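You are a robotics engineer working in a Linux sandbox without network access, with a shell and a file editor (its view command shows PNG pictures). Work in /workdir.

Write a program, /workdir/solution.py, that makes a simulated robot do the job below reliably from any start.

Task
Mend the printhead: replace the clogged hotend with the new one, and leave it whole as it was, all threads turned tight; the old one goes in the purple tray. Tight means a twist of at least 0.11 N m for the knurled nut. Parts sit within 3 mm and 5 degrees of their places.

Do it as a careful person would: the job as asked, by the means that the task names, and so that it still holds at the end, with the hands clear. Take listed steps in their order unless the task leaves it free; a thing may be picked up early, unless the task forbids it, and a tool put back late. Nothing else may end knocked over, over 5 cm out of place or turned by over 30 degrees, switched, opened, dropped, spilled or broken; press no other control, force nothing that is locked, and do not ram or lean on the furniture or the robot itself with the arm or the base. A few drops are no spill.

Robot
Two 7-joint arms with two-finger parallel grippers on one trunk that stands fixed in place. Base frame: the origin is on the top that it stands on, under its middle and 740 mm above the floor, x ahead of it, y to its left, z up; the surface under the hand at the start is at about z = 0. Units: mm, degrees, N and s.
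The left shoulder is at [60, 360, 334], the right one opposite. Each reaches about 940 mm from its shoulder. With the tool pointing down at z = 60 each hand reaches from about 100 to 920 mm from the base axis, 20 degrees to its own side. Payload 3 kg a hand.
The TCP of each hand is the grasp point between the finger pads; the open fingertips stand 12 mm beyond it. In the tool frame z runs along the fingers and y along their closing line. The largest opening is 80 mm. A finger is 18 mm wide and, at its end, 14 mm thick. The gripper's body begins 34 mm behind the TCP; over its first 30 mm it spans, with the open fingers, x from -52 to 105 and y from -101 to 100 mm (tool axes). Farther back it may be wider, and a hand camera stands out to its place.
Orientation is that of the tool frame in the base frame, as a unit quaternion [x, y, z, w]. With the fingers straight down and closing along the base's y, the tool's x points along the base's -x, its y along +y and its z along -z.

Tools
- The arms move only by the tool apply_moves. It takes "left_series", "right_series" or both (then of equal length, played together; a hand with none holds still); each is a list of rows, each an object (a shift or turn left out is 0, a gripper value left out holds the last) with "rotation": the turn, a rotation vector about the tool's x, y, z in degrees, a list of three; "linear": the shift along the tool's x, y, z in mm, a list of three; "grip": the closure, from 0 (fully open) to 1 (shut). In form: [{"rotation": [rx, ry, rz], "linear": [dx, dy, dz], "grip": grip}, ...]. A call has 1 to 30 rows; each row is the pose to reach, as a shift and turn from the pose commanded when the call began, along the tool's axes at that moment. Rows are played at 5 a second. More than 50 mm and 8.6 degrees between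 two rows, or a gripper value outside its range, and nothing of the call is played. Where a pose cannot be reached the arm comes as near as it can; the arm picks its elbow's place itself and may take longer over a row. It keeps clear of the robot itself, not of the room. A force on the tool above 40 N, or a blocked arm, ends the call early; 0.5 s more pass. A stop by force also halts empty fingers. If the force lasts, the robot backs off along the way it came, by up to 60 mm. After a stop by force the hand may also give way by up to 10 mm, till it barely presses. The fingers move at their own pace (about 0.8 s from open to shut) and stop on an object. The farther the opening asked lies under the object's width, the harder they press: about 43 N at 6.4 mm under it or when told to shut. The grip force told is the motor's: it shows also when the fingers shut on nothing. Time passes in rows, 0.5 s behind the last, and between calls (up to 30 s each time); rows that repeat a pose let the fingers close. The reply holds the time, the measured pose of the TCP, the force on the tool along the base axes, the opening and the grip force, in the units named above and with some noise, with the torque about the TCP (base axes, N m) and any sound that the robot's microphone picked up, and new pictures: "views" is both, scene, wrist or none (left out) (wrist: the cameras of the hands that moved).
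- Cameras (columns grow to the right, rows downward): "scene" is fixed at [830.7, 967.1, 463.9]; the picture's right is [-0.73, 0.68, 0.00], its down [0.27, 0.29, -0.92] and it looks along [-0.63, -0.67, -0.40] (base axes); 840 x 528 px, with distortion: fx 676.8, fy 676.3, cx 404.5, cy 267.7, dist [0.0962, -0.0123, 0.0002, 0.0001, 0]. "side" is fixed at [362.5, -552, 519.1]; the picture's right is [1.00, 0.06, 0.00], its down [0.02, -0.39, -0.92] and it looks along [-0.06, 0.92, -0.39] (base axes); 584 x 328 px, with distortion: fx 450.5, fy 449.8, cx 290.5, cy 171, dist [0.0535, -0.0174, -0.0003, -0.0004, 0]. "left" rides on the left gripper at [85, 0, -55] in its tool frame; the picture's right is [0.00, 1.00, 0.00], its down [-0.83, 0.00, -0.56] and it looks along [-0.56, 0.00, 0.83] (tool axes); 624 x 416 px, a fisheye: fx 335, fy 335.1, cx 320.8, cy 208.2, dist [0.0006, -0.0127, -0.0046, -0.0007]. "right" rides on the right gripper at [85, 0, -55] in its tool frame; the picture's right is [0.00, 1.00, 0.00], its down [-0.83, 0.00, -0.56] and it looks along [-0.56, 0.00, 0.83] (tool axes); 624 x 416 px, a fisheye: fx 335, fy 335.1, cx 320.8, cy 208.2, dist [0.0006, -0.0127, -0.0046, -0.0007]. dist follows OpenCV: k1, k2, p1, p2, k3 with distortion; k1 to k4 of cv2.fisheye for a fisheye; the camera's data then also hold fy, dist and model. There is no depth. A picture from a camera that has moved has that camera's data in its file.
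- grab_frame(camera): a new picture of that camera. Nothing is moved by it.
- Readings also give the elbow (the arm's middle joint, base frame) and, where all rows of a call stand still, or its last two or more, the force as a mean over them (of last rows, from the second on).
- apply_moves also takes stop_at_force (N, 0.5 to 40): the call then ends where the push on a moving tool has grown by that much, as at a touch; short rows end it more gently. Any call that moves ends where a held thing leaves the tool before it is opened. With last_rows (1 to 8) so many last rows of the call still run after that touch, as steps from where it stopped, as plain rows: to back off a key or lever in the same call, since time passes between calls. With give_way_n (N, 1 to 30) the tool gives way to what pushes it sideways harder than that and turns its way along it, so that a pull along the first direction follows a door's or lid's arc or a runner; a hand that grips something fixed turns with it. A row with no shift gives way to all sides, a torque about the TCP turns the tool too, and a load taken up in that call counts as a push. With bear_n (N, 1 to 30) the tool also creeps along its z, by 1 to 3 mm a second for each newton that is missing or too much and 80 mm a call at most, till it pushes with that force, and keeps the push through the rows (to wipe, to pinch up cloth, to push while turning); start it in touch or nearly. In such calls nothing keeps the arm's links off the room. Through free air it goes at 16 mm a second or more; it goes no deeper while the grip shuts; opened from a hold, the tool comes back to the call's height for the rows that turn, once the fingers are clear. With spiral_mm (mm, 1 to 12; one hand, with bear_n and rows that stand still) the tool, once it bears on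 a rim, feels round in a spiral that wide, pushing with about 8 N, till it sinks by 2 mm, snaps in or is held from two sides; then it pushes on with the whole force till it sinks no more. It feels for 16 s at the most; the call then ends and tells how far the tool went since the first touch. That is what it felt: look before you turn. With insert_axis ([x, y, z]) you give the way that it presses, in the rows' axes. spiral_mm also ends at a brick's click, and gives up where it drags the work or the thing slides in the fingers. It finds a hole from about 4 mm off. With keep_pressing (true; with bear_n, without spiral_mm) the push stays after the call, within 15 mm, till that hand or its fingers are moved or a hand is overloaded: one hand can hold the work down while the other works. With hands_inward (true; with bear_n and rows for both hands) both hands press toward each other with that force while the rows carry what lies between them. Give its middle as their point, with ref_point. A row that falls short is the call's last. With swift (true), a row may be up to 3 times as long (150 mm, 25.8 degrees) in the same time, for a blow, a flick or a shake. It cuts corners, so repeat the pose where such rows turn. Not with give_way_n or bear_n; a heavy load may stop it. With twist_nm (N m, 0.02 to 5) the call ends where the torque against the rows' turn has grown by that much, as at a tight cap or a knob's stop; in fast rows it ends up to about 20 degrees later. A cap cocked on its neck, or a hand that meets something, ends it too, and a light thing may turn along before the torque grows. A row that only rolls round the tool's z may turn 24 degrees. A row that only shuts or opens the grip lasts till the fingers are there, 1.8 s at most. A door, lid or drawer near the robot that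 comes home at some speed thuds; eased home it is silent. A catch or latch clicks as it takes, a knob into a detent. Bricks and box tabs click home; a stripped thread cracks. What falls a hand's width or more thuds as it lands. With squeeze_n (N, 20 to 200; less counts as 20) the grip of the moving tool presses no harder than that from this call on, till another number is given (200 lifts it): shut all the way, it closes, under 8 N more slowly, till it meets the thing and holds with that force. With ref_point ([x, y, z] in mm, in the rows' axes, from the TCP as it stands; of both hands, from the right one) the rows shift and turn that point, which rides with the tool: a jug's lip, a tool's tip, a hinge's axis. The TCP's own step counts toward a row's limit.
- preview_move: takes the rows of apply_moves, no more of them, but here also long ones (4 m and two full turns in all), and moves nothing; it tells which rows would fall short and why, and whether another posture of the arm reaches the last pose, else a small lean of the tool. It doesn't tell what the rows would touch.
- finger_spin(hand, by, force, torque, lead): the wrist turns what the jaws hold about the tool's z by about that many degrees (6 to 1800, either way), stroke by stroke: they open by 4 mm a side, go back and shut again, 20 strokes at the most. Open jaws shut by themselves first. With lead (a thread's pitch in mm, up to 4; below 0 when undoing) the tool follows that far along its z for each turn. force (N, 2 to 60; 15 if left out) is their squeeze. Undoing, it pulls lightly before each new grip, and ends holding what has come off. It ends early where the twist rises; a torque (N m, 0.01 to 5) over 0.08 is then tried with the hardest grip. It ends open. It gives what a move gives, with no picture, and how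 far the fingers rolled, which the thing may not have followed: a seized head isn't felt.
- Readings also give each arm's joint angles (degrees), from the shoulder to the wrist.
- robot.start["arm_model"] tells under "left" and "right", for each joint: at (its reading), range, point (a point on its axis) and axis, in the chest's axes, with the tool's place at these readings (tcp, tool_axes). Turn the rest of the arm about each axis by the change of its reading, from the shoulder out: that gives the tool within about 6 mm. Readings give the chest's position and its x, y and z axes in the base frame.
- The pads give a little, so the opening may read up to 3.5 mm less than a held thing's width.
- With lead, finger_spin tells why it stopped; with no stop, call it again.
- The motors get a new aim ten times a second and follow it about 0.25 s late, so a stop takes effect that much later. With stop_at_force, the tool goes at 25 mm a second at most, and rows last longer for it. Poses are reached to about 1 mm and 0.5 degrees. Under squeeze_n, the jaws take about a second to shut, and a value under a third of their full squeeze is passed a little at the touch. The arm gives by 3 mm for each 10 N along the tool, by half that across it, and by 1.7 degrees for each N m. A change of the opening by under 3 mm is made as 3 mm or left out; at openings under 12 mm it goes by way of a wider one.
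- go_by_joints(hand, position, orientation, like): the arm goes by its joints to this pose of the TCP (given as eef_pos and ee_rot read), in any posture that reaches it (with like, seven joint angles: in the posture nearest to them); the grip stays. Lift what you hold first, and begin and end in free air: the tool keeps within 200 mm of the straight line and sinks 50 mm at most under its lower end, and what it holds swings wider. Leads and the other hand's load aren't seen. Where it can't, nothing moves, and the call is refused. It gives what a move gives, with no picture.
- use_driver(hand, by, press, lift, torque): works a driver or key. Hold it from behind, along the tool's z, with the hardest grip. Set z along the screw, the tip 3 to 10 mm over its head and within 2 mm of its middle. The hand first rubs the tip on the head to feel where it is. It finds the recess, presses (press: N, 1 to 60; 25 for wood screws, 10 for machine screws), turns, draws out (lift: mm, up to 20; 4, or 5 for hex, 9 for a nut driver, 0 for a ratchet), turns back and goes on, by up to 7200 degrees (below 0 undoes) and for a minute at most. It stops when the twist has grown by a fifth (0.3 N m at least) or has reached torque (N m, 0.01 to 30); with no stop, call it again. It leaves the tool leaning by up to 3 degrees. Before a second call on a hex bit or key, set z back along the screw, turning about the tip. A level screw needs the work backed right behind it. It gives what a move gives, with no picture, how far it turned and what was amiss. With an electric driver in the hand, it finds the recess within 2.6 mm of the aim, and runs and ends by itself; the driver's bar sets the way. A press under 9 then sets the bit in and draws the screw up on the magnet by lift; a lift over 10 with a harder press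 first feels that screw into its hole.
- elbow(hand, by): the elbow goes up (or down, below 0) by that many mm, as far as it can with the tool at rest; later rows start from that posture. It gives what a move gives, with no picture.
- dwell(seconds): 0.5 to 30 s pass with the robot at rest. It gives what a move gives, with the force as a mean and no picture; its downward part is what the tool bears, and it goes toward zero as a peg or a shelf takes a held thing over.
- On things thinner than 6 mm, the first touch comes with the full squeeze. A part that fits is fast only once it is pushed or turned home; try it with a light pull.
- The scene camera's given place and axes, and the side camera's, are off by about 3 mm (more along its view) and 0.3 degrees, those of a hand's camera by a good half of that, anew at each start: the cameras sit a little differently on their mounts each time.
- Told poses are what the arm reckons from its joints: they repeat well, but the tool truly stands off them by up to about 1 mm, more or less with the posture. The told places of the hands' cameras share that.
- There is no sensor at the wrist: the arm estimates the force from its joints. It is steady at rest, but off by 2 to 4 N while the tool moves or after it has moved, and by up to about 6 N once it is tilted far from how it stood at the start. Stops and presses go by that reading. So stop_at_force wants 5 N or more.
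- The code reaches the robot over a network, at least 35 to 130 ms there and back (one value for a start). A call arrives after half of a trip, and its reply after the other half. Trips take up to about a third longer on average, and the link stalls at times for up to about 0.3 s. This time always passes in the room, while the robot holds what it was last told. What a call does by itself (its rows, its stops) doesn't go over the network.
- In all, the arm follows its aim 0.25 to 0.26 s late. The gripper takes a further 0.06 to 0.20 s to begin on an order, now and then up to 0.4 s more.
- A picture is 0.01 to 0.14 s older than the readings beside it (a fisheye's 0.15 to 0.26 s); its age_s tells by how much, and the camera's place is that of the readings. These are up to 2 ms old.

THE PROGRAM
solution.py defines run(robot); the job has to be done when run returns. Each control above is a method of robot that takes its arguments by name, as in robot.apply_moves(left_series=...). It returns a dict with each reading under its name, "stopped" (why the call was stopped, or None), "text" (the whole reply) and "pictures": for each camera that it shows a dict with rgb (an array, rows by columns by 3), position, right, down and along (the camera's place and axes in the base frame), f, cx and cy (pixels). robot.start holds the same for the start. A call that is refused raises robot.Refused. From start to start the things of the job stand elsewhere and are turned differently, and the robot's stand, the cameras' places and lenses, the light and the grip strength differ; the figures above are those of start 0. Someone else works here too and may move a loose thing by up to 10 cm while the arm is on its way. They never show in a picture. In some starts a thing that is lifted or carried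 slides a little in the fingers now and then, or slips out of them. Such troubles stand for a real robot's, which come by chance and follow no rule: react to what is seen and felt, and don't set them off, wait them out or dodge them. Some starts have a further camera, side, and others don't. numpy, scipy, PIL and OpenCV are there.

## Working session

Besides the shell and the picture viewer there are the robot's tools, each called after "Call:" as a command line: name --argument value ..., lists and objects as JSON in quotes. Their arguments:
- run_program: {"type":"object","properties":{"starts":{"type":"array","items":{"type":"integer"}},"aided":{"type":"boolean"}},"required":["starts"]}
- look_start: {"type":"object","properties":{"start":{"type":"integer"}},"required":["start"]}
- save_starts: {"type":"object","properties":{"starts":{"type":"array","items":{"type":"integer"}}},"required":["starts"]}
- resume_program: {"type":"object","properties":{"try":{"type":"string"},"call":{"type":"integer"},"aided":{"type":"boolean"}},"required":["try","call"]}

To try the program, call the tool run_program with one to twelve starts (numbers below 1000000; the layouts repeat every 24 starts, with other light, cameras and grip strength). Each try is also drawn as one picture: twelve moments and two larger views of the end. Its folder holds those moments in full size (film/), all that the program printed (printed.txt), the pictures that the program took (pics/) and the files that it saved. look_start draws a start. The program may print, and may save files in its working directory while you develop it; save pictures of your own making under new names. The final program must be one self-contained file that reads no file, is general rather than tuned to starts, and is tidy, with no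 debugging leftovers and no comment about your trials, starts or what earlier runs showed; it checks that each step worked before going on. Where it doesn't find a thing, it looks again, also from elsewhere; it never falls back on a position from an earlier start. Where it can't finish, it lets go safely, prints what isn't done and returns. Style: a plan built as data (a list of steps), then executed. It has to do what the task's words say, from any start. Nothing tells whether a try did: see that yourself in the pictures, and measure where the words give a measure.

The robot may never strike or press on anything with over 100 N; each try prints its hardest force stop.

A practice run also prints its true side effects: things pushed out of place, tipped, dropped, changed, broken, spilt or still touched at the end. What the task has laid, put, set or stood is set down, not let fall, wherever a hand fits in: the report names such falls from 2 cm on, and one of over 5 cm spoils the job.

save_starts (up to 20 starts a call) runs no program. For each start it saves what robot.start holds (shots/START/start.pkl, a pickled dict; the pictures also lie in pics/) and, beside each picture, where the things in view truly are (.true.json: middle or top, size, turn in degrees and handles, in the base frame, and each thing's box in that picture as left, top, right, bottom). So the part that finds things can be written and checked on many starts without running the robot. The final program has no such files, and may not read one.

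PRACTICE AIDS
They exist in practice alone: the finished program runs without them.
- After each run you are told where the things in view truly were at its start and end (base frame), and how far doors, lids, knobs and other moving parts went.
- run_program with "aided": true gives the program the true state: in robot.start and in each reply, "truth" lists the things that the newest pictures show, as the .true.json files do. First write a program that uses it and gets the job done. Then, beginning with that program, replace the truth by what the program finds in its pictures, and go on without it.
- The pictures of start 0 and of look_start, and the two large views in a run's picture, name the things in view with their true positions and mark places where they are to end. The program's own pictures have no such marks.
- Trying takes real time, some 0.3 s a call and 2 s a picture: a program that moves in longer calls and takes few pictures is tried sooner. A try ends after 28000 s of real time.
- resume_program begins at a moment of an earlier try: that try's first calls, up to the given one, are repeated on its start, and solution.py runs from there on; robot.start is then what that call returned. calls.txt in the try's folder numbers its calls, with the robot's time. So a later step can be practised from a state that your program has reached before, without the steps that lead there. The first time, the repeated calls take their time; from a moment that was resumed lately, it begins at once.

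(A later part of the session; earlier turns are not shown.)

```bash
cd /workdir; cat src/i_eyes.py src/j_job.py
```

```text
# ------------------------------------------------------------------------------ finding things

RECOGNISED = .36  # the least agreement between a shape's edges and a picture
COLOURED = .4  # the least agreement between a shape's colours and the pictures


class Eyes:
    """Keeps what is known about the things' places in line with the pictures."""

    def __init__(self, things):
        self.things, self.head = list(things.values()), things['carriage']
        self.table, self.false_leads = 0., []

    def whole(self, thing):
        """A thing's shape, with all that sits on it."""
        shape = thing.shape
        for part in self.things:
            if part.holder is thing:
                shape = shape.joined(part.shape, part.offset)
        return shape

    def match(self, view, thing, guess, spans, slack, shape=None):
        """Lay a thing on a picture, within `spans` of a guess: (how well it agrees, its pose)."""
        hand = view.blinds
        view.blinds = hand + [(other.shape, other.place) for other in self.things
                              if other not in (thing, thing.holder) and not other.lost
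                              and not (shape and other.holder is thing) and norm((other.place - guess)[:2, 3]) < 200]
        turnable = np.array([1, 1, 1, 1, 1, thing.period > 0])
        place, score = snap([view], shape or thing.shape, guess, turnable * spans)
        place, share = fit([view], shape or thing.shape, place, turnable * slack)
        view.blinds = hand
        return min(score, share), place

    def sightings(self, views, thing, middle, span):
        """Places within `span` of a point where the table shows a thing's colours, the likeliest first."""
        step = np.clip(max(thing.radius / 12, span / 200), 2, 6)
        found = search(views, self.whole(thing), middle[:2] - span, middle[:2] + span, step, thing.period)
        taken = [other for other in self.things if other is not thing and not (other.holder or other.lost)]
        return [level(place, self.table) for score, place in found if score > COLOURED
                and all(other.distance(place[:3, 3] + 5 * UP) > 3 for other in taken)
                and all(lead is not thing or norm((there - place)[:2, 3]) > 15 for lead, there in self.false_leads)]

    def spot(self, views, thing, middle, span):
        """Find a thing roughly, from afar; tells whether it was seen."""
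        places = self.sightings(views, thing, middle, span)
        if places:
            thing.put(places[0])
        return bool(places)

    def locate(self, view, thing, doubt):
        """Find a thing exactly, on the table right below; `doubt` is how far the camera may be off in height."""
        def trial(guess):
            return self.match(view, thing, guess, (5, 5, 0, 0, 0, 8), (2, 2, doubt, 0, 0, 2), self.whole(thing))

        known = level(thing.place, self.table)
        trials = [trial(known)]
        if trials[0][0] < .7:
            turns = (0, 90) if thing.period == 180 else (0,)
            trials += [trial(place @ pose(rz=turn))
                       for place in self.sightings([view], thing, known[:3, 3], 150) for turn in turns]
        quality, place = max(trials, key=lambda pair: pair[0])
        if quality < RECOGNISED:
            thing.lost = True
            self.false_leads.append((thing, known))
            raise Trouble(f'the {thing.name} is not where it was')
        turn = wrap(yaw_of(place) - yaw_of(known), thing.period) if thing.period else 0
        thing.put(pose(*place[:3, 3], rz=yaw_of(known) + turn))

    def follow_head(self, view):
        """Take note of the small shifts that the head makes when it is worked on."""
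        before = self.head.place
        quality, place = self.match(view, self.head, before, (3, 3, 0, 0, 0, 2), (1.5, 1.5, 0, 0, 0, 1.5))
        if quality > 1.4 * RECOGNISED:
            self.head.put(place)
        else:
            self.locate(view, self.head, 0)
        if np.abs(motion(before, self.head.place)).max() > 8:
            raise Trouble('the head has moved')

    def follow_load(self, view, thing):
        """Measure how a thing sits in the fingers."""
        if thing.period:
            trials = [((0, 3, 3, 0, 0, 0), (.5, 2, 2, 2, 0, 1)), ((0, 8, 8, 16, 0, 0), (.5, 2, 2, 3, 0, 1))]
        else:
            trials = [((0, 2, 0, 0, 0, 0), (.5, 1, .2, 0, 0, 0)), ((0, 4, 4, 20, 0, 0), (.5, 1, 1, 3, 0, 0))]
        near, wide = (self.match(view, thing, thing.place, spans, slack) for spans, slack in trials)
        quality, place = wide if wide[0] > near[0] + .1 else near
        if quality > RECOGNISED:
            thing.put(place, thing.holder)
        return quality > RECOGNISED

    def follow_part(self, view, thing):
        """Measure how a part sits on the head; tells whether it was seen there."""
        if 'hotend' in thing.name:
            spans, slack = (1.5, 4, 6, 0, 0, 0), (1, 2, 1.5, 2, 0, 2)
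        else:
            spans, slack = (0, 0, 8, 0, 0, 0), np.array([.5, .5, 2, 1, 1, .5]) * [1, 1, 1, *[thing.period > 0] * 3]
        quality, place = self.match(view, thing, self.head.place @ raised(thing.seat, 3), spans, slack)
        if quality > RECOGNISED:
            thing.put(place, self.head)
        return quality > RECOGNISED

    def calibrate(self, arm, views, places):
        """From views of the head at several rolls, and where each put it: the camera's place, and the head's."""
        known = np.vstack([np.c_[np.eye(3), -(view.tool @ view.mount)[:3, :3]] / .3 for view in views])
        seen = np.hstack([place[:3, 3] for place in places]) / .3
        prior = np.diag([0, 0, 1 / .7, 1 / 2.5, 1 / 2.5, 1 / 2.5])
        head, shift = np.linalg.lstsq(np.r_[known, prior], np.r_[seen, np.zeros(6)], rcond=None)[0].reshape(2, 3)
        for view in views:
            view.mount = view.mount @ pose(*shift)
        slack = 2, 2, .6, 0, 0, 2, 1.5, 1.5, 2, .2, .2, .2
        place, share = fit(views, self.whole(self.head), pose(*head, rz=yaw_of(places[0])), slack)
        if share < 1.4 * RECOGNISED:
            raise Trouble('the views of the head do not agree')
        self.head.put(place)
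        arm.mount, arm.doubt, self.table = views[0].mount, .5, place[2, 3]


# ------------------------------------------------------------------------------------- the job

# A way to take a thing: the tool's pose on it, after the thing has been turned by `skew` about its z.
Hold = namedtuple('Hold', 'cost arm grasp skew')

# Bearing, distance and pitch of the views that cover the table.
SURVEY = {'left': ((45, 470, 35), (0, 560, 25), (-50, 450, 40)),
          'right': ((25, 520, 25), (-15, 620, 25), (-55, 450, 40))}
PALM_ON_STUD = 71  # a TCP height on the head that the palm lets it reach everywhere
RELAY = 3.5  # what it costs to set a thing down on the way and take it anew


class Mover:
    """Takes the hands to the things, and the things to their places on the table."""

    def __init__(self, robot):
        self.robot, self.things = robot, make_things()
        self.head, self.tray = self.things['carriage'], self.things['tray']
        self.arms = [Arm(robot, 'left'), Arm(robot, 'right')]
        self.planner, self.eyes = Planner(list(self.things.values()), self.arms), Eyes(self.things)
        self.shifts = itertools.cycle((0, 20, -12))

    def travel(self, arm, goal):
        """Take an arm to a posture; the other one makes room first."""
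        for other in self.arms:
            if other is not arm and goal is not arm.rest and np.abs(other.joints - other.rest).max() > 40:
                self.travel(other, other.rest)
        arm.rise()
        arm.refused.clear()
        for _ in range(4):
            way = self.planner.route(arm, goal)
            if way is None:
                break
            if all(arm.swing(joints) for joints in way):
                return
        arm.awkward.append(goal)
        raise Trouble(f'the {arm.hand} arm finds no way')

    def touched(self, thing, tool):
        """What the hand may come close to when it takes or leaves a thing at this pose."""
        return [thing] + [other for other in (self.head, self.tray)
                          if other.distance(tool[:3, 3] * [1, 1, 0] + 14 * UP) < -7]

    def reach(self, arm, thing, tool):
        touching = self.touched(thing, tool)
        return self.planner.reach(arm, tool, thing.width + 12, touching, OVER_STUDS if self.head in touching else 70)

    def approach(self, arm, thing, tool):
        """Bring a hand over the pose at which it is to take or leave a thing."""
        above = raised(tool, arm.aim[2, 3] - tool[2, 3])
        reach = self.reach(arm, thing, tool)
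        if reach.joints is None:
            raise Trouble(f'the {arm.hand} hand does not get at the {thing.name}')
        if np.abs(motion(arm.aim, above)).max() > 12 or np.abs(arm.joints - reach.joints).max() > 45:
            self.travel(arm, reach.joints)
        way = line(arm.aim, tool, 40)
        if arm.reachable(way) < len(way):
            arm.awkward.append(reach.joints)
            raise Trouble(f'the {arm.hand} hand does not get down to the {thing.name}')

    def survey(self):
        """Pictures of the whole table from high up, each time from somewhat other places."""
        shift, views = next(self.shifts), []
        for arm in self.arms:
            for bearing, distance, pitch in SURVEY[arm.hand]:
                self.travel(arm, outlook(arm.hand, bearing + shift, distance, 430, pitch))
                views.append(arm.look())
        return views

    def find(self, thing):
        """Look for a thing round the place where it was, from several sides, and then all over the table."""
        middle, views = thing.place[:3, 3], []
        options = [(cost + arm.doubt, arm, joints) for arm in self.arms if not arm.load
                   for cost, joints in self.planner.viewpoints(arm, middle)]
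        for _, arm, joints in sorted(options, key=lambda option: option[0])[:3]:
            self.travel(arm, joints)
            views.append(arm.look(80))
            if self.eyes.spot(views, thing, middle, 260):
                return
        if not self.eyes.spot(self.survey(), thing, np.array([400, 0]), 800):
            self.eyes.false_leads.clear()
            raise Trouble(f'the {thing.name} is nowhere to be seen')

    def holds(self, thing, arms, square=False):
        """The ways in which these arms may take a thing; `square` ones also serve on the head."""
        turns, leans, sides, skews = (0, 180), (0,), (0,), (0,)
        if not thing.period:
            turns, skews = (0,), range(0, 360, 30)
        elif 'hotend' in thing.name and not square:
            leans, sides, skews = (0, -10, 10, -20, 20, -35, 35, -50, 50), (0, -14, 14), (0, -20, 20, -40, 40)
        return [Hold(turn / 200 + (abs(lean) + abs(side) + abs(skew) * (thing.period > 0)) / 10, arm,
                     thing.grasp(turn, lean, side), skew)
                for arm, turn, lean, side, skew in itertools.product(arms, turns, leans, sides, skews)]

    def best_hold(self, thing, place, holds):
        return cheapest(holds, lambda arm, grasp, skew: self.reach(arm, thing, place @ pose(rz=skew) @ grasp).cost)

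    def visit(self, thing, holds, limit=np.inf):
        """Bring a hand close over a thing on the table and see where it lies; returns the hold, if any is in reach."""
        for _ in range(4):
            if thing.lost:
                self.find(thing)
            expected = thing.place
            cost, hold = self.best_hold(thing, expected, holds)
            if cost >= limit:
                return None
            tool = expected @ pose(rz=hold.skew) @ hold.grasp
            self.approach(hold.arm, thing, tool)
            hold.arm.move(raised(tool, 38), opening=thing.width + 16)
            self.eyes.locate(hold.arm.look(), thing, hold.arm.doubt)
            if np.abs(motion(expected, thing.place)).max() < 4:
                return hold
        raise Trouble(f'the {thing.name} does not keep still')

    def straddle(self, arm, thing, tool, lowest=0.):
        """Go down with the open fingers on both sides of a thing, at least to `lowest` if not to the pose."""
        arm.move(raised(tool, arm.aim[2, 3] - tool[2, 3]))
        if arm.feel(tool, 9) and arm.aim[2, 3] > max(tool[2, 3] + 3, lowest):
            raise Trouble(f'the fingers do not get round the {thing.name}')

    def close_on(self, arm, thing, place):
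        """Grip a thing, which thereby comes to lie at `place`."""
        arm.grip(thing.width - (4 if thing.period else 3))
        if arm.squeeze < 6 or abs(arm.opening - thing.width + 1) > 3:
            arm.grip(thing.width + 10)
            raise Trouble(f'the fingers have not got the {thing.name}')
        thing.put(place, arm)
        arm.load = thing

    def let_go(self, thing, holder=None):
        arm, thing.holder.load = thing.holder, None
        thing.put(thing.place if holder else level(thing.place, self.eyes.table), holder)
        arm.grip(thing.width + 9)

    def pick(self, thing, holds, limit=np.inf):
        """Take a thing from the table with one of these holds; tells whether any was in reach."""
        hold = self.visit(thing, holds, limit)
        if hold:
            place = thing.place @ pose(rz=hold.skew)
            self.straddle(hold.arm, thing, place @ hold.grasp)
            self.close_on(hold.arm, thing, place)
            hold.arm.rise()
        return bool(hold)

    def lower(self, thing, place):
        """Lower the held thing until it rests at a place."""
        arm, tool = thing.holder, place @ inv(thing.offset)
        arm.move(raised(tool, arm.aim[2, 3] - tool[2, 3]))
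        arm.move(raised(tool, min(32, arm.aim[2, 3] - tool[2, 3])))
        if arm.feel(raised(tool, -.5), 8) and arm.aim[2, 3] > tool[2, 3] + 12:
            raise Trouble(f'something is under the {thing.name}')

    def set_down(self, thing, holds=()):
        """Put the held thing on a bare spot of the table, where one of these `holds` can take it again."""
        arm, grasp = thing.holder, inv(thing.offset)

        def price(place):
            cost = self.reach(arm, thing, place @ grasp).cost
            return cost + self.best_hold(thing, place, holds)[0] - least if holds and cost < np.inf else cost

        least = min([hold.cost for hold in holds], default=0)
        takers = [hold.arm for hold in holds if hold.cost == least][:1]
        options = [(cost + abs(wrap(turn)) / 300, level(spot @ pose(rz=yaw_of(thing.place) + turn), self.eyes.table))
                   for cost, spot in self.planner.spots(thing, self.head.place[:3, 3], {arm, *takers})
                   for turn in range(0, 360, 45)]
        option = cheapest(options, price)[1]
        if option is None:
            raise Trouble(f'there is no room for the {thing.name} on the table')
        self.approach(arm, thing, option[1] @ grasp)
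        self.lower(thing, option[1])
        self.let_go(thing)
        arm.move(raised(arm.aim, 38))
        self.eyes.locate(arm.look(), thing, arm.doubt)

    def bring(self, thing, places, holds):
        """Carry a thing over one of these places, setting it down on the way if its hold has to change."""
        def best_place(arm, grasp):
            return cheapest([(0, place) for place in places], lambda place: self.reach(arm, thing, place @ grasp).cost)

        grasps = {(hold.arm, hold.grasp.tobytes()): hold.grasp for hold in holds}
        costs = {key: best_place(key[0], grasp)[0] for key, grasp in grasps.items()}
        holds = [hold._replace(cost=hold.cost + costs[hold.arm, hold.grasp.tobytes()]) for hold in holds]
        relayed = RELAY + min(hold.cost for hold in holds)
        if thing.holder in self.arms:
            direct = best_place(thing.holder, inv(thing.offset))[0] < relayed
        else:
            others = self.holds(thing, self.arms)
            direct = self.pick(thing, holds, relayed + self.best_hold(thing, thing.place, others)[0])
            if not direct and not self.pick(thing, others):
                raise Trouble(f'no hand gets at the {thing.name}')
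        if not direct:
            self.set_down(thing, holds)
            if not self.pick(thing, holds):
                raise Trouble(f'no hand can take the {thing.name} to its place')
        option = best_place(thing.holder, inv(thing.offset))[1]
        if option is None:
            self.set_down(thing)
            raise Trouble(f'the {thing.name} cannot be brought to its place')
        self.approach(thing.holder, thing, option[1] @ inv(thing.offset))
        return option[1]
```

```bash
cd /workdir; cat src/k_steps.py; cat dev/harness.py dev/build.sh dev/all.sh
```

```text
class Job(Mover):
    """The steps of the repair. Each can be begun again, from whatever state a trouble has left."""

    def __init__(self, robot):
        super().__init__(robot)
        self.team, self.worker, self.attempt = [], None, 0

    # ---- getting ready

    def look_round(self, _):
        """Find the head, the tray and the new hotend, and what else stands on the table."""
        views = self.survey()
        loose = [self.head, self.tray, self.things['new hotend']]
        for part in self.things.values():
            if part not in loose:
                part.holder, part.offset = self.head, part.seat
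        for thing in loose:
            if not self.eyes.spot(views, thing, np.array([400, 0]), 800):
                raise Trouble(f'the {thing.name} is nowhere to be seen')
        for part in self.things.values():
            part.lost = False
        solids = [solid.placed(thing.place) for thing in loose for solid in thing.bulk.solids]
        for view in views:
            self.planner.room.add(view, solids)
        self.planner.room.settle(solids)

    def measure_head(self, head):
        """Choose the hands for the work on the head, and measure the head with their cameras."""
        if head.lost:
            self.find(head)
        costs = np.array([[self.best_hold(part, part.place, self.holds(part, [arm], True))[0]
                           for part in self.things.values() if part.holder is head] for arm in self.arms])
        team = min([0, 1], [0], [1], key=lambda team: costs[team].min(0).sum() + 15 * len(team))
        self.team = [self.arms[k] for k in team]
        for arm in self.team:
            self.calibrate(arm)

    def calibrate(self, arm):
        """Look at the head with the hand rolled in different ways."""
        head = self.head
        views, places, turns = [], [], []
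        for _ in range(4):
            tools = {turn: head.place @ pose(z=OVER_STUDS, rz=turn - 90) @ pose(ry=180) for turn in range(0, 360, 30)}
            options = [(abs(wrap(turn)) / 180 + sum(max(110 - abs(wrap(turn - other)), 0) / 8 for other in turns), turn)
                       for turn in tools if turn not in turns]
            option = cheapest(options, lambda turn: self.reach(arm, head, tools[turn]).cost)[1]
            if option:
                self.travel(arm, self.reach(arm, head, tools[option[1]]).joints)
                views.append(arm.look(60))
                self.eyes.locate(views[-1], head, 3)
                places.append(head.place)
                turns.append(option[1])
        if len(views) < 2:
            raise Trouble('no hand gets at the head')
        self.eyes.calibrate(arm, views, places)

    # ---- work on the head

    def over(self, thing, skew=0.):
        """Bring the open hand over a part on the head and look; returns the tool's pose on the part."""
        if self.head.lost:
            self.find(self.head)
        hold = self.best_hold(thing, thing.place, self.holds(thing, self.team, True))[1]
        if hold is None:
            raise Trouble(f'no hand gets at the {thing.name}')
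        self.worker, grasp = hold.arm, pose(rz=hold.skew + skew) @ hold.grasp
        self.approach(self.worker, thing, thing.place @ grasp)
        tool = thing.place @ grasp
        self.worker.move(raised(tool, self.eyes.table + OVER_STUDS - tool[2, 3]))
        self.eyes.follow_head(self.worker.look(thing.width + (8 if thing.width < 30 else 12)))
        return level(thing.place, thing.place[2, 3]) @ grasp

    def pull_off(self, thing):
        """Take a part straight up from the head."""
        skew = (3.5, 5, 2)[self.attempt % 3] if 'hotend' in thing.name else 0
        tool, arm = self.over(thing, skew), self.worker
        self.straddle(arm, thing, tool, self.eyes.table + PALM_ON_STUD)
        self.close_on(arm, thing, thing.place @ pose(rz=skew))
        if arm.feel(raised(arm.aim, min(self.eyes.table + STUD_TOP + 3 - thing.place[2, 3], 60)), 16, 0):
            self.let_go(thing, self.head)
            raise Trouble(f'the {thing.name} is stuck on the head')
        arm.rise()

    def aligned(self, thing, z, nudge=(0, 0)):
        """The upright pose of the tool that holds a part over its seat, with its underside at height `z`."""
        arm = thing.holder
        seat = self.head.place @ pose(*thing.seat[:2, 3] + nudge, z)
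        tool = level(arm.aim, 0) @ pose(ry=180)
        if thing.period:
            tool = pose(rz=yaw_of(seat) - yaw_of(tool @ thing.offset)) @ tool
        return pose(*(seat - tool @ thing.offset)[:3, 3]) @ tool

    def thread_on(self, thing, depth):
        """Bring a part to the head and lower it over the studs, until its underside is at `depth`."""
        if self.head.lost:
            self.find(self.head)
        seats = [self.head.place @ thing.seat @ pose(rz=turn) for turn in ((0,) if thing.period else range(0, 360, 30))]
        self.bring(thing, seats, self.holds(thing, self.team, True))
        arm = self.worker = thing.holder
        entry = max(STUD_TOP - 12, depth)
        for nudge in ((0, 0), (0, 0), (0, 1), (0, -1), (1, 0), (-1, 0)):
            arm.move(self.aligned(thing, STUD_TOP + 10), 10)
            view = arm.look()
            seen = self.eyes.follow_load(view, thing)
            self.eyes.follow_head(view)
            tilt = np.degrees(np.arccos(min(thing.place[2, 2], 1)))
            if not seen or tilt > 3 or abs(thing.offset[2, 3] - thing.grip[1]) > 4:
                self.set_down(thing)
                raise Trouble(f'the {thing.name} sits askew in the fingers')
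            arm.move(self.aligned(thing, STUD_TOP + 3, nudge), 4)
            arm.feel(self.aligned(thing, entry, nudge), 12)
            if thing.place[2, 3] - self.eyes.table < entry + 2.5:
                break
        else:
            raise Trouble(f'the {thing.name} does not go over the studs')
        if entry > depth:
            goal = self.aligned(thing, depth, nudge)
            arm.feel(goal, 12)
            if arm.aim[2, 3] > max(goal[2, 3] + 2.5, self.eyes.table + PALM_ON_STUD):
                raise Trouble(f'the {thing.name} does not go down')

    def seated(self, thing):
        """Look whether a part sits in its place on the head."""
        arm = self.worker
        arm.move(raised(arm.aim, self.eyes.table + OVER_STUDS - 7 - arm.aim[2, 3]))
        for shift in (0, 20):
            arm.move(arm.aim @ pose(shift))
            view = arm.look(max(thing.width + 9, 40))
            self.eyes.follow_head(view)
            if self.eyes.follow_part(view, thing):
                miss = motion(thing.seat, thing.offset)
                return norm(miss[:3]) < 2.8 and norm(miss[3:5]) < 4
        return False

    # ---- nuts

    def roll_range(self):
        """How far the hand can roll from where it is, both ways; rolling up tightens."""
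        arm, ends = self.worker, []
        for way in (-1, 1):
            rolls, sense = way * np.arange(12, 265, 12), way * MIRROR[arm.hand][1]
            joints = arm.joints + np.outer(sense * np.abs(rolls), np.eye(7)[6])
            free = (sense * (joints[:, 6] + 45) < 132) & (self.planner.sweep(arm, joints, [self.head]) > 8)
            tools = [arm.aim @ pose(rz=roll) for roll in rolls[:np.cumprod(free).sum()]]
            ends.append(12 * way * arm.reachable(tools) if tools else 0)
        if ends[1] - ends[0] < 48:
            arm.awkward.append(arm.joints)
            raise Trouble('the hand has no room to turn')
        return ends

    def strokes(self, nut, way):
        """Turn a nut, stroke by stroke; after each, with the nut still gripped, yields its height over its seat."""
        arm, (start, end) = self.worker, self.roll_range()[::way]
        axis, roll = arm.aim, 0
        while True:
            back, forth = (np.linspace(a, b, int(np.ceil(abs(b - a) / 24)) + 1) for a, b in ((roll, start), (start, end)))
            height = (nut.offset - nut.seat)[2, 3]
            grip = nut.width - (5 if height < .3 else 3)
            arm.play([(axis @ pose(rz=angle), nut.width + 7) for angle in back]
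                     + [(axis @ pose(z=(angle - start) * PITCH / 360, rz=angle), grip) for angle in forth])
            if arm.squeeze < 6:
                raise Trouble(f'the fingers have not got the {nut.name}')
            rise = (start - end) * PITCH / 360
            axis, roll, nut.offset = raised(axis, rise), end, raised(nut.offset, rise)
            yield height + rise

    def comes_off(self, nut):
        """Pull lightly at the gripped nut; if it comes off, the hand keeps it."""
        arm, before = self.worker, self.worker.aim
        place = level(before, nut.place[2, 3]) @ pose(rz=90)
        if arm.feel(raised(before, 10), 7, 10):
            arm.move(before)
            return False
        nut.put(arm.place @ inv(before) @ place, arm)
        arm.load = nut
        return True

    # ---- the steps

    def undo(self, nut):
        if nut.holder is self.head:
            tool = self.over(nut)
            self.straddle(self.worker, nut, tool)
            for height in self.strokes(nut, -1):
                if height > THREAD and self.comes_off(nut):
                    break
                if height > THREAD + 2:
                    nut.offset = raised(nut.offset, -2)
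                    raise Trouble(f'the {nut.name} does not come off')
        self.put_aside(nut)

    def take_off(self, thing):
        if thing.holder is self.head:
            self.pull_off(thing)
        self.put_aside(thing)

    def put_aside(self, thing):
        if thing.holder:
            self.set_down(thing)
        else:
            self.visit(thing, self.holds(thing, self.arms))

    def discard(self, thing):
        if thing.holder is self.head:
            self.pull_off(thing)
        if self.tray.lost:
            self.find(self.tray)
        expected = self.tray.place
        places = [expected @ pose(z=4, rz=turn) for turn in range(0, 360, 30)]
        place = self.bring(thing, places, self.holds(thing, self.arms, True))
        arm = thing.holder
        self.eyes.locate(arm.look(), self.tray, arm.doubt)
        shift = (self.tray.place - expected)[:3, 3]
        if norm(shift) > 20:
            raise Trouble('the tray has moved')
        self.lower(thing, pose(*shift[:2]) @ place)
        self.let_go(thing, self.tray)
        arm.move(raised(arm.aim, 38))
        if self.eyes.match(arm.look(), thing, thing.place, (8, 8, 0, 0, 0, 12), (2, 2, 3, 0, 0, 2))[0] < .7 * RECOGNISED:
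            thing.put(level(thing.place, 0))
            thing.lost = True
            raise Trouble(f'the {thing.name} is not in the tray')

    def put_on(self, thing):
        if thing.holder is self.head:
            self.pull_off(thing)
        self.thread_on(thing, thing.seat[2, 3])
        self.let_go(thing, self.head)
        thing.offset = thing.seat
        if not self.seated(thing):
            raise Trouble(f'the {thing.name} does not sit in its place')

    def fasten(self, nut):
        if nut.holder is self.head:
            tool = self.over(nut)
            self.straddle(self.worker, nut, tool)
        else:
            self.thread_on(nut, nut.seat[2, 3] + THREAD)
            self.let_go(nut, self.head)
            nut.offset = raised(nut.seat, THREAD)
            tool = level(self.worker.aim, 0) @ pose(ry=180)
            self.worker.move(pose(*(nut.place - tool)[:3, 3] + nut.grip[1] * UP) @ tool)
        arm, caught = self.worker, False
        for height in self.strokes(nut, 1):
            if not caught and height < THREAD - 1:
                if self.comes_off(nut):
                    raise Trouble(f'the {nut.name} has not caught the thread')
                caught = True
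            if height < -.9:
                break
        nut.offset = nut.seat
        arm.grip(nut.width + 7)
        tight = any(arm.tighten(TIGHT) for _ in range(3))
        if not (self.seated(nut) and tight):
            nut.offset = raised(nut.seat, max((nut.offset - nut.seat)[2, 3], 0))
            raise Trouble(f'the {nut.name} is not tight')

    def withdraw(self, _):
        for arm in self.arms:
            if np.abs(arm.joints - arm.rest).max() > 40:
                self.travel(arm, arm.rest)

    # ---- troubles

    def back_off(self):
        """After a trouble: open an empty hand a little, and go up."""
        for arm in self.arms:
            if not arm.load and arm.squeeze > 4:
                arm.grip(min(arm.opening + 9, 80))
            arm.rise()

    def give_up(self):
        """Leave everything at rest, with the hands clear."""
        for action in [self.back_off] + [lambda arm=arm: arm.load and self.set_down(arm.load) for arm in self.arms]:
            try:
                action()
            except (Trouble, self.robot.Refused) as trouble:
                print(trouble)


TIGHT = .14  # N m, with a margin over the 0.11 that is asked for
ATTEMPTS = 6

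PLAN = [
    (Job.look_round, 'carriage', 'find the things'),
    (Job.measure_head, 'carriage', 'measure the head'),
    (Job.undo, 'front nut', 'undo the front nut'),
    (Job.undo, 'rear nut', 'undo the rear nut'),
    (Job.take_off, 'grille', 'take off the grille'),
    (Job.take_off, 'fan', 'take off the fan'),
    (Job.take_off, 'shroud', 'take off the shroud'),
    (Job.take_off, 'duct', 'take off the cooling duct'),
    (Job.take_off, 'clamp', 'take off the neck clamp'),
    (Job.discard, 'old hotend', 'put the clogged hotend in the purple tray'),
    (Job.put_on, 'new hotend', 'put in the new hotend'),
    (Job.put_on, 'clamp', 'put on the neck clamp'),
    (Job.put_on, 'duct', 'put on the cooling duct'),
    (Job.put_on, 'shroud', 'put on the shroud'),
    (Job.put_on, 'fan', 'put on the fan'),
    (Job.put_on, 'grille', 'put on the grille'),
    (Job.fasten, 'rear nut', 'turn the rear nut tight'),
    (Job.fasten, 'front nut', 'turn the front nut tight'),
    (Job.withdraw, 'carriage', 'take the hands away'),
]


def perform(job, step, name, words):
    """Do one step of the plan, beginning it again after a trouble; tells whether it is done."""
    for job.attempt in range(ATTEMPTS):
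        try:
            if job.attempt:
                job.back_off()
            step(job, job.things[name])
            return True
        except (Trouble, job.robot.Refused) as trouble:
            print(f'Trying to {words}: {trouble}')
    return False


def run(robot):
    job = Job(robot)
    for number, step in enumerate(PLAN):
        if not perform(job, *step):
            job.give_up()
            print('Not done:', '; '.join(words for _, _, words in PLAN[number:]))
            return
    print('The printhead is mended.')


# ======== development harness
import os, pickle, time, traceback, builtins
np.set_printoptions(precision=2, suppress=True, linewidth=220)
LOG = open('log.txt', 'a')
def log(*a): builtins.print(*a, file=LOG, flush=True)
def print(*a): log('!!!', *a); builtins.print(*a)
TRUE = {'carriage': ('head carriage', 24), 'new hotend': ('new hotend', -3.5), 'old hotend': ('clogged hotend', -3.5), 'clamp': ('neck clamp', 0), 'duct': ('cooling duct', -9),
        'shroud': ('fan shroud', 0), 'fan': ('head fan', 0), 'grille': ('fan grille', 0), 'rear nut': ('knurled nut', 0), 'front nut': ('knurled nut', 0), 'tray': ('purple tray', 0)}
class Spy:
    def __init__(s, robot):
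        s.r, s.Refused, s.start, s.n, s.t, s.truth, s.job, s.pic, s.last = robot, robot.Refused, robot.start, 0, time.time(), [], None, 0, robot.start
    def __getattr__(s, name):
        def call(**k):
            t0 = time.time(); cpu = t0 - s.t
            hand = k.get('hand') or k.get('camera') or [a for a in k if a.endswith('series')][0][:-7]
            who = '<'.join([f.name for f in traceback.extract_stack()[:-1] if f.name not in ('play', '<genexpr>', 'run', 'perform', '<module>')][:-4:-1])
            try: rep = getattr(s.r, name)(**k)
            except s.Refused as e:
                log('   REFUSED', who, np.round(k.get('like', [])), str(e)[:300]); s.t = time.time(); raise
            s.n += 1; s.t = time.time()
            if name == 'preview_move':
                if 'fall short' in rep['text']: log('   PREVIEW', who, len(k[hand + '_series']), rep['text'][:400].replace('\n', ' '))
                return rep
            arm = s.job.arms[hand == 'right']
            if name == 'grab_frame':
                s.pic += 1; s.truth = rep.get('truth') or []
                pickle.dump(dict(pic=rep['pictures'][hand], p=arm.place[:3, 3], R=arm.place[:3, :3], w=arm.opening, q=arm.joints, truth=rep.get('truth'), mount=arm.mount, state=state(s.job)), open('shot_%d.pkl' % s.pic, 'wb'))
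                log('      pic', s.pic, who); return rep
            s.last = rep
            extra = [l[:200] for l in rep['text'].split('\n') if not l.startswith(('left_', 'right_', 'chest', 'clock', 'hardest', 'stops so', 'right joints', 'left joints'))]
            q = np.array(rep[hand + '_joint angles']); T = pose(*rep[hand + '_eef_pos']); T[:3, :3] = Rotation.from_quat(rep[hand + '_ee_rot']).as_matrix()
            if name == 'apply_moves': r = k[hand + '_series']; m = motion(arm.aim @ pose(*r[-1]['linear'], *r[-1]['rotation']), T); more = 'n%d e%s' % (len(r), m[:3].round(1)) + (' rot%s' % m[3:].round(1) if norm(m[3:]) > 1 else '')
            elif name == 'go_by_joints': d = q - k['like']; more = 'e%s' % (T[:3, 3] - k['position']).round(1) + (' dq%s' % d.round() if np.abs(d).max() > 3 else '')
            else: more = ''
            log('%3d %5.1f %2.0f+%2.0fs %s %s' % (s.n, rep['clock'], cpu, s.t - t0, hand[0], who), T[:3, 3].round(1), more, 'F', np.round(rep[hand + '_contact_force']).astype(int), 'w', rep[hand + '_grip_width'], rep[hand + '_grip_force'], q.round().astype(int), *extra)
            return rep
        return call
def state(job):
    name = lambda h: None if h is None else getattr(h, 'name', None) or h.hand
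    return dict(things={n: (name(t.holder), t.offset, t.lost) for n, t in job.things.items()}, table=job.eyes.table, team=[a.hand for a in job.team], worker=name(job.worker),
                arms={a.hand: (a.mount, a.doubt, a.aim, a.hover, name(a.load), a.awkward) for a in job.arms})
def restore(job, st, room=None):
    by = {**job.things, **{a.hand: a for a in job.arms}, None: None}
    for n, (h, o, l) in st['things'].items(): t = job.things[n]; t.holder, t.offset, t.lost = by[h], o, l
    job.eyes.table, job.team, job.worker = st['table'], [by[h] for h in st['team']], by[st['worker']]
    for h, v in st['arms'].items(): a = by[h]; a.mount, a.doubt, a.aim, a.hover, load, a.awkward = v; a.load = by[load]
    if room: job.planner.room.bare = room[0]; job.planner.room.fill(room[1])
def vs_truth(thing, place):
    name, off = TRUE[thing.name]; c = carry(place, [0, off, 0])
    ts = [t for t in SPY.truth if t['name'] == name and 'centre' in t]
    if not ts: return ''
    t = min(ts, key=lambda t: norm(c[:2] - t['centre'][:2]))
    return 'true d%s dz %.1f dyaw %.1f tilt %s' % ((c[:2] - t['centre'][:2]).round(1), place[2, 3] - t['foot_top_z'][0], wrap(yaw_of(place) - t['yaw'], thing.period or 1e-9), t['tilt'])
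_match, _sightings, _calibrate = Eyes.match, Eyes.sightings, Eyes.calibrate
def match(self, view, thing, guess, spans, slack, shape=None):
    q, place = _match(self, view, thing, guess, spans, slack, shape)
    log('        match', traceback.extract_stack()[-2].name, thing.name, 'q %.2f' % q, motion(guess, place), vs_truth(thing, place)); return q, place
def sightings(self, views, thing, middle, span):
    out = _sightings(self, views, thing, middle, span); log('        sightings', thing.name, [(p[:2, 3].round().tolist(), round(yaw_of(p))) for p in out]); return out
def calibrate(self, arm, views, places):
    _calibrate(self, arm, views, places); log('        calibrated', arm.hand, motion(CAMERA, arm.mount), 'table %.2f' % self.table, vs_truth(self.head, self.head.place))
Eyes.match, Eyes.sightings, Eyes.calibrate = match, sightings, calibrate
def run(robot):
    global SPY
    SPY = Spy(robot); job = SPY.job = Job(SPY); first = 0; t0 = time.time()
    if RESUME:
        first = RESUME[1]; restore(job, pickle.load(open('../%s/state_%d.pkl' % RESUME[:2], 'rb')), pickle.load(open('../%s/room.pkl' % RESUME[0], 'rb')))
    plan = PLAN[:STOP]
    for number, step in list(enumerate(plan))[first:]:
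        pickle.dump(state(job), open('state_%d.pkl' % number, 'wb')); pickle.dump((job.planner.room.bare, job.planner.room.heights), open('room.pkl', 'wb'))
        log('==== step', number, step[2], 'after call', SPY.n, 'clock', SPY.last['clock'], 'real %.0f' % (time.time() - t0))
        try: ok = perform(job, *step)
        except Exception: log(traceback.format_exc()); builtins.print(traceback.format_exc()[-600:]); return
        if not ok: print('FAILED at', number, step[2]); return
    pickle.dump(state(job), open('state_%d.pkl' % len(plan), 'wb'))
    if EXTRA: EXTRA(job)
    print('finished, real %.0f s, clock %.0f' % (time.time() - t0, SPY.last['clock']))
RESUME, STOP, EXTRA = None, 99, None
#!/bin/bash
# build.sh            -> final program;  build.sh 'python settings' -> with harness
cd /workdir; cat src/[a-z]_*.py > solution.py
if [ -n "$1" ]; then cat dev/harness.py >> solution.py; printf '%s\n' "$1" >> solution.py; fi
python3 -c "import ast;ast.parse(open('/workdir/solution.py').read())" && wc -l solution.py
#!/bin/bash
# usage: all.sh "layouts A" "layouts B" [opts]
cd /workdir/dev; A=$1; B=$2; shift 2
export OMP_NUM_THREADS=1 OPENBLAS_NUM_THREADS=1
python3 -u mock.py $A "$@" > /tmp/a.txt 2>&1 &
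python3 -u mock.py $B "$@" > /tmp/b.txt 2>&1; wait; cat /tmp/a.txt /tmp/b.txt
```

```bash
cd /workdir; cat dev/mock.py; cat dev/lib.py dev/shots.py
```

```text
from r3 import *
import traceback, builtins
NAMES=('left0','right0','right1','right2','left1','left2')
class Refused(Exception): pass
def leaflet_gap(Ls,balls):
    out=np.inf
    for L in Ls:
        p=carry(inv(L),balls[...,:3]); a=np.array([-96,0.]); b=np.array([50,265.]); q=p[...,1:]
        def seg(a,b):
            t=np.clip((q-a)@(b-a)/((b-a)@(b-a)),0,1); return norm(q-a-t[...,None]*(b-a),axis=-1)
        d=np.minimum(seg(a,b),seg(np.array([96,0.]),b)); d=np.hypot(d,np.maximum(np.abs(p[...,0])-210,0))
        out=np.minimum(out,(d-balls[...,3]).min())
    return out
class Mock:
    Refused=Refused
    def __init__(s,l,seed=0,move=0,slip=0):
        s.l=l; s.rng=np.random.default_rng(seed); s.move=move; s.slip=slip; s.L=leaflets(l)
        st=pickle.load(open(f'/workdir/shots/{l}/start.pkl','rb')); s.q={h:np.array(st[h+'_joint angles'],float) for h in MIRROR}
        s.T={h:skeleton(h,s.q[h][None])[0][0] for h in MIRROR}; s.w={h:80. for h in MIRROR}; s.held={h:None for h in MIRROR}
        s.th=make_things(); H,N,R=things_true(l); s.P={n:H@t.seat for n,t in s.th.items() if t.seat is not None}; s.P.update({'carriage':H,'new hotend':N,'tray':R})
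        s.home=dict(s.q); s.clock=0; s.calls=0; s.pics=0; s.gap=np.inf; s.gapat=None; s.wound={'front nut':0,'rear nut':0}; s.start=s.reply(); s.swings=0; s.strokes=0; s.step=''
    def reply(s,stopped=None,text=''):
        r={'stopped':stopped,'text':text,'clock':s.clock}
        for h in MIRROR:
            r.update({h+'_eef_pos':s.T[h][:3,3].tolist(),h+'_ee_rot':Rotation.from_matrix(s.T[h][:3,:3]).as_quat().tolist(),h+'_joint angles':s.q[h].tolist(),h+'_grip_width':s.w[h],h+'_grip_force':20. if s.held[h] else 0.,h+'_contact_force':[0,0,0],h+'_moment':[0,0,0]})
        return r
    def solve(s,h,T,q,lim=40):
        q0=q; q=q.copy(); Wt=np.array([1,1,1,4,4,4.])
        for it in range(14):
            Ts=skeleton(h,q+np.r_[np.zeros((1,7)),np.eye(7)*.01])[0]; S=inv(Ts[0])@np.r_[Ts[1:],T[None]]
            M=np.c_[S[:,:3,3],Rotation.from_matrix(S[:,:3,:3]).as_rotvec(degrees=True)]*Wt; J=M[:7].T/.01; e=M[7]
            if it>1 and norm(e)<.02: break
            pull=np.clip((s.home[h]-q)*[0,0,.5,0,0,0,0],-6,6) if it==0 else np.zeros(7)
            w=np.ones(7)
            for _ in range(3):
                Jw=J*w; d=w*(pull+Jw.T@np.linalg.solve(Jw@Jw.T+.01*np.eye(6),e-Jw@pull)); out=(q+d<LOWEST)|(q+d>HIGHEST)
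                if not out.any(): break
                w[out]*=.02
            q=np.clip(q+d*min(1,15/(np.abs(d).max()+1e-9)),LOWEST,HIGHEST)
        return q if norm(e)<1 and np.abs(q-q0).max()<lim else None
    def check(s,h,Q):
        t,b=skeleton(h,Q); hb=hand_balls(s.w[h]); hs=np.tile(hb,(len(Q),1,1)); hs[...,:3]=hb[:,:3]@t[:,:3,:3].swapaxes(1,2)+t[:,None,:3,3]
        g=leaflet_gap(s.L,np.concatenate([hs,b[:,8:]],1))
        if g<s.gap: s.gap=g; s.gapat=s.step
    def tools(s,k): (key,rows),=[(a,b) for a,b in k.items() if a.endswith('series')]; h=key[:-7]; return h,rows,[s.T[h]@pose(*r['linear'],*r['rotation']) for r in rows]
    def preview_move(s,**k):
        h,rows,Ts=s.tools(k); q=s.q[h]
        for i,T in enumerate(Ts):
            q=s.solve(h,T,q)
            if q is None and '-v' in sys.argv: builtins.print('      preview short',h,s.q[h].round(),s.T[h][:3,3],'->',T[:3,3],Ts[-1][:3,3],[f.name for f in traceback.extract_stack()[-6:-1]])
            if q is None: return {'text':'hand would fall short: row %d'%(i+1)}
        return {'text':'every row is in reach'}
    def carry(s,h):
        if s.held[h]: s.P[s.held[h][0]]=s.T[h]@s.held[h][1]
    def onhead(s,P): return norm((inv(s.P['carriage'])@P)[:2,3])<45
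    def drop(s,h):
        n=s.held[h][0]; s.held[h]=None; P=s.P[n]; t=s.th[n]
        if s.onhead(P):
            m=motion(s.P['carriage']@t.seat,P); assert norm(m[:2])<1.5,(n,m)
            s.P[n]=s.P['carriage']@raised(t.seat,0 if t.period else min(s.wound[n],THREAD))
        else: s.P[n]=level(P,0)
    def apply_moves(s,stop_at_force=None,**k):
        h,rows,Ts=s.tools(k); assert 1<=len(rows)<=30; s.calls+=1; s.clock+=.5
        for r,T in zip(rows,Ts):
            m=motion(s.T[h],T); assert norm(m[:3])<=50 and (norm(m[3:])<=8.6 or norm(m[3:5])<.01 and abs(m[5])<=24.001),m
            s.clock+=.2; q=s.solve(h,T,s.q[h])
            if q is None:
                if '-v' in sys.argv: builtins.print('      short',h,s.q[h].round(),s.T[h][:3,3],'->',T[:3,3],m,[f.name for f in traceback.extract_stack()[-6:-1]])
                return s.reply()
            if s.held[h] and s.held[h][0] in s.wound and s.onhead(s.P[s.held[h][0]]) and s.P[s.held[h][0]][2,3]<98:
                n=s.held[h][0]; s.wound[n]=np.clip(s.wound[n]-m[5]*PITCH/360,0,THREAD+.01)
                if s.wound[n]<THREAD and m[2]<-1 and stop_at_force: return s.reply('force',"row's line")
            if stop_at_force and s.onhead(T) and T[2,3]<(67.5 if norm((inv(s.P['carriage'])@T)[:2,3])>10 else 60) and m[2]>0: return s.reply('force',"row's line")
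            s.T[h],s.q[h]=T,q; s.carry(h); s.check(h,q[None])
            if s.move and T[2,3]<100 and norm((T-s.P['new hotend'])[:2,3])<20:
                s.move=0
                for _ in range(99):
                    P=pose(*circle(s.rng.uniform(0,360))*s.rng.uniform(50,100))@s.P['new hotend']@pose(rz=s.rng.uniform(-30,30))
                    if all(s.th[n].bulk.distance(carry(inv(s.P[n]),P[:3,3]+5*UP))>s.th['new hotend'].radius+12 for n in s.P if n!='new hotend') and stand().distance(P[:3,3]+5*UP)>60 and leaflet_gap(s.L,np.r_[P[:3,3],60][None])>0 and s.job.planner.room.bare_radius(P[None,:3,3])>20: s.P['new hotend']=P; break
            if 'grip' in r:
                w=80*(1-r['grip']); assert 0<=w<=80
                if s.held[h] and w>s.th[s.held[h][0]].width: s.drop(h)
                if not s.held[h]:
                    c=[(norm((s.P[n]@t.grasp()-T)[:3,3]),n) for n,t in s.th.items() if t.width>w and s.w[h]>t.width]
                    if c and min(c)[0]<(12 if 'hot' in min(c)[1] else 7):
                        n=min(c)[1]; t=s.th[n]; P=s.P[n]; ax=T[:3,1]; yaw=np.degrees(np.arctan2(ax[1],ax[0]))
                        P=P@pose(rz=wrap(yaw-yaw_of(P),180)); s.held[h]=n,inv(T)@P; s.w[h]=t.width-1; s.strokes+=not t.period
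                    else: s.w[h]=w
        return s.reply()
    def go_by_joints(s,hand,position,orientation,like):
        like=np.array(like); T=skeleton(hand,like[None])[0][0]; s.calls+=1; s.swings+=1; s.clock+=.7+np.abs(like-s.q[hand]).max()/43
        s.check(hand,np.linspace(s.q[hand],like,40)); s.T[hand],s.q[hand]=T,like; s.home[hand]=like; s.carry(hand)
        if s.held[hand] and s.slip and not s.onhead(T) and s.rng.random()<s.slip and s.job.planner.room.bare_radius(T[None,:3,3])>40:
            n=s.held[hand][0]; s.drop(hand); s.P[n]=pose(*s.rng.normal(0,8,2))@s.P[n]@pose(rz=s.rng.normal(0,20)); return s.reply('lost','lost')
        return s.reply()
    def finger_spin(s,hand,**k): s.clock+=20; return s.reply(None,'rose to the torque')
    def grab_frame(s,camera):
        s.pics+=1
        for n in NAMES:
            sh=SHOTS.setdefault((s.l,n),None) or SHOTS.__setitem__((s.l,n),shot(runof(s.l),n)) or SHOTS[s.l,n]
            if n.startswith(camera) and norm(sh['p']-s.T[camera][:3,3])<3: return {'pictures':{camera:sh['pic']}}
        C=(s.T[camera]@CAMERA)[:3,:3]; return {'pictures':{camera:dict(sh['pic'],rgb=sh['pic']['rgb'],right=C[:,0],down=C[:,1],along=C[:,2],fake=True)}}
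SHOTS={}
real_sightings=Eyes.sightings
def m_match(self,view,thing,guess,spans,slack,shape=None):
    P=W.P[thing.name]; per=thing.period
    P=P@pose(rz=(lambda d: d-wrap(d,per) if per else d)(yaw_of(guess)-yaw_of(P))) if abs(P[2,2])>.99 else P
    m=np.abs(motion(guess,P)); ok=(m[:3]<np.array(spans[:3])+2.5+np.array([0,0,3])).all() and m[5]<spans[5]+3 and view.shows(carry(P,[[0,0,20 if thing.radius<50 else 60]])).all()|(thing.radius>60)|bool(thing.holder)
    return (.8,P@pose(*W.rng.normal(0,.15,2))) if ok else (.1,guess)
def m_sightings(self,views,thing,middle,span):
    if not views[-1].picture.get('fake'): return real_sightings(self,views,thing,middle,span)
    P=W.P[thing.name]; px=[v.project(P[None,:3,3])[0] for v in views]
    return [pose(*W.rng.normal(0,1,2))@P@pose(rz=W.rng.normal(0,3))] if any(10<u<614 and 10<v<287 for u,v in px) and np.abs(P[:2,3]-middle[:2]).max()<span else []
def m_cal(self,arm,views,places): self.head.put(W.P['carriage']); arm.doubt=.5
Eyes.match,Eyes.sightings,Eyes.calibrate=m_match,m_sightings,m_cal
def trial(l,verbose=False,**k):
    global W
    W=Mock(l,**k); job=W.job=Job(W); out=[]; t0=time.time(); notes=[]
    import lib
    lib.print=lambda *a: notes.append(' '.join(map(str,a)))
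    ok=True; tm=[]
    for step in PLAN:
        W.step=step[2]; t=time.time(); c=W.clock; sw=W.swings
        try: ok=perform(job,*step)
        except Exception: notes.append(traceback.format_exc()[-700:]); ok=False
        tm.append(time.time()-t)
        if verbose:
            th=job.things[step[1]]; builtins.print('  %-40s %.1fs cpu %.0f sim %d swings'%(step[2],tm[-1],W.clock-c,W.swings-sw),th.place[:3,3] if th.offset is not None else '',*[(a.hand[0],a.joints.round().astype(int).tolist()) for a in job.arms if np.abs(a.joints-a.rest).max()>40])
        if not ok: break
    del lib.print
    print(l,'OK ' if ok else 'FAIL '+step[2],[a.hand for a in job.team],'sim %.0f calls %d swings %d pics %d strokes %d cpu %.0f max %.0f leaflet %.0f (%s)'%(W.clock,W.calls,W.swings,W.pics,W.strokes,time.time()-t0,max(tm),W.gap,W.gapat))
    for n in dict.fromkeys(notes): print('     ',n[:900],'x%d'%notes.count(n))
    return job
if __name__=='__main__':
    kw={a.split('=')[0]:float(a.split('=')[1]) if '.' in a else int(a.split('=')[1]) for a in sys.argv[1:] if '=' in a}
    for l in [int(a) for a in sys.argv[1:] if a.isdigit()] or range(24): trial(l,'-v' in sys.argv,**kw)
import sys,glob,pickle,os,time; sys.path.insert(0,'/workdir/dev')
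from shots import shot,sheet,gam
for _f in sorted(glob.glob('/workdir/src/[a-z]_*.py')): exec(compile(open(_f).read(),_f,'exec'))
np.set_printoptions(precision=2,suppress=True,linewidth=200)
OFF = {'head carriage': 24, 'neck clamp': 0, 'cooling duct': -9, 'clogged hotend': -3.5, 'new hotend': -3.5}
def tpose(s,name,k=0):
    c=[t for t in s['truth'] if t['name']==name][k]
    ctr=c.get('centre') or c['top']; z=c['foot_top_z'][0] if 'foot_top_z' in c else 0
    return pose(ctr[0],ctr[1],z,rz=c['yaw'])@pose(0,-OFF.get(name,0),0)
def view(s,mount=None): return View(s['pic'],s['p'],s['w'],CAMERA if mount is None else mount)
def draw(v,shape,place,sc=3,pad=25,size=None):
    px,n,_=sight(v,shape,place,[0]); off=np.arange(-2,2.1,.5); c=v.contrast(px,n,off); k=c.argmax(1)
    x0,y0=np.maximum(px.min(0)-pad,0).astype(int); x1,y1=np.minimum(px.max(0)+pad,[624,416]).astype(int)
    if size: sc=min(size/(x1-x0),size/(y1-y0))
    im=cv2.resize(gam(v.picture['rgb'][y0:y1,x0:x1]),None,fx=sc,fy=sc,interpolation=cv2.INTER_CUBIC)
    for (u,w),kk,cc in zip(px,k,c.max(1)):
        cv2.circle(im,(int(((u-x0+.5)*sc-.5)*8),int(((w-y0+.5)*sc-.5)*8)),11,(0,0,255) if cc<4.5 else (0,255,0) if abs(off[kk])<.6 else (255,0,0),-1,cv2.LINE_AA,3)
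    return im
import sys,pickle,cv2,numpy as np
def shot(run,name): return pickle.load(open(f'/workdir/runs/{run}/shot_{name}.pkl','rb'))
def sheet(ims,names,cols,out='/tmp/m.png'):
    ims=[np.ascontiguousarray(i) for i in ims]
    for i,n in zip(ims,names): cv2.putText(i,str(n),(4,16),0,0.55,(255,255,0),1)
    h=max(i.shape[0] for i in ims); w=max(i.shape[1] for i in ims)
    W=np.zeros((h*((len(ims)+cols-1)//cols),w*cols,3),np.uint8)
    for k,i in enumerate(ims): W[k//cols*h:k//cols*h+i.shape[0],k%cols*w:k%cols*w+i.shape[1]]=i
    cv2.imwrite(out,W[...,::-1])
def gam(im,g=0.65): return (255*(im/255.)**g).astype(np.uint8)
if __name__=='__main__':
    run,cols,sc,crop=sys.argv[1:5]; x0,y0,x1,y1=map(int,crop.split(','))
    names=sys.argv[5:]
    ims=[cv2.resize(gam(shot(n.split(':')[0] if ':' in n else run,n.split(':')[-1])['pic']['rgb'][y0:y1,x0:x1]),None,fx=float(sc),fy=float(sc),interpolation=cv2.INTER_CUBIC) for n in names]
    sheet(ims,names,int(cols))
```

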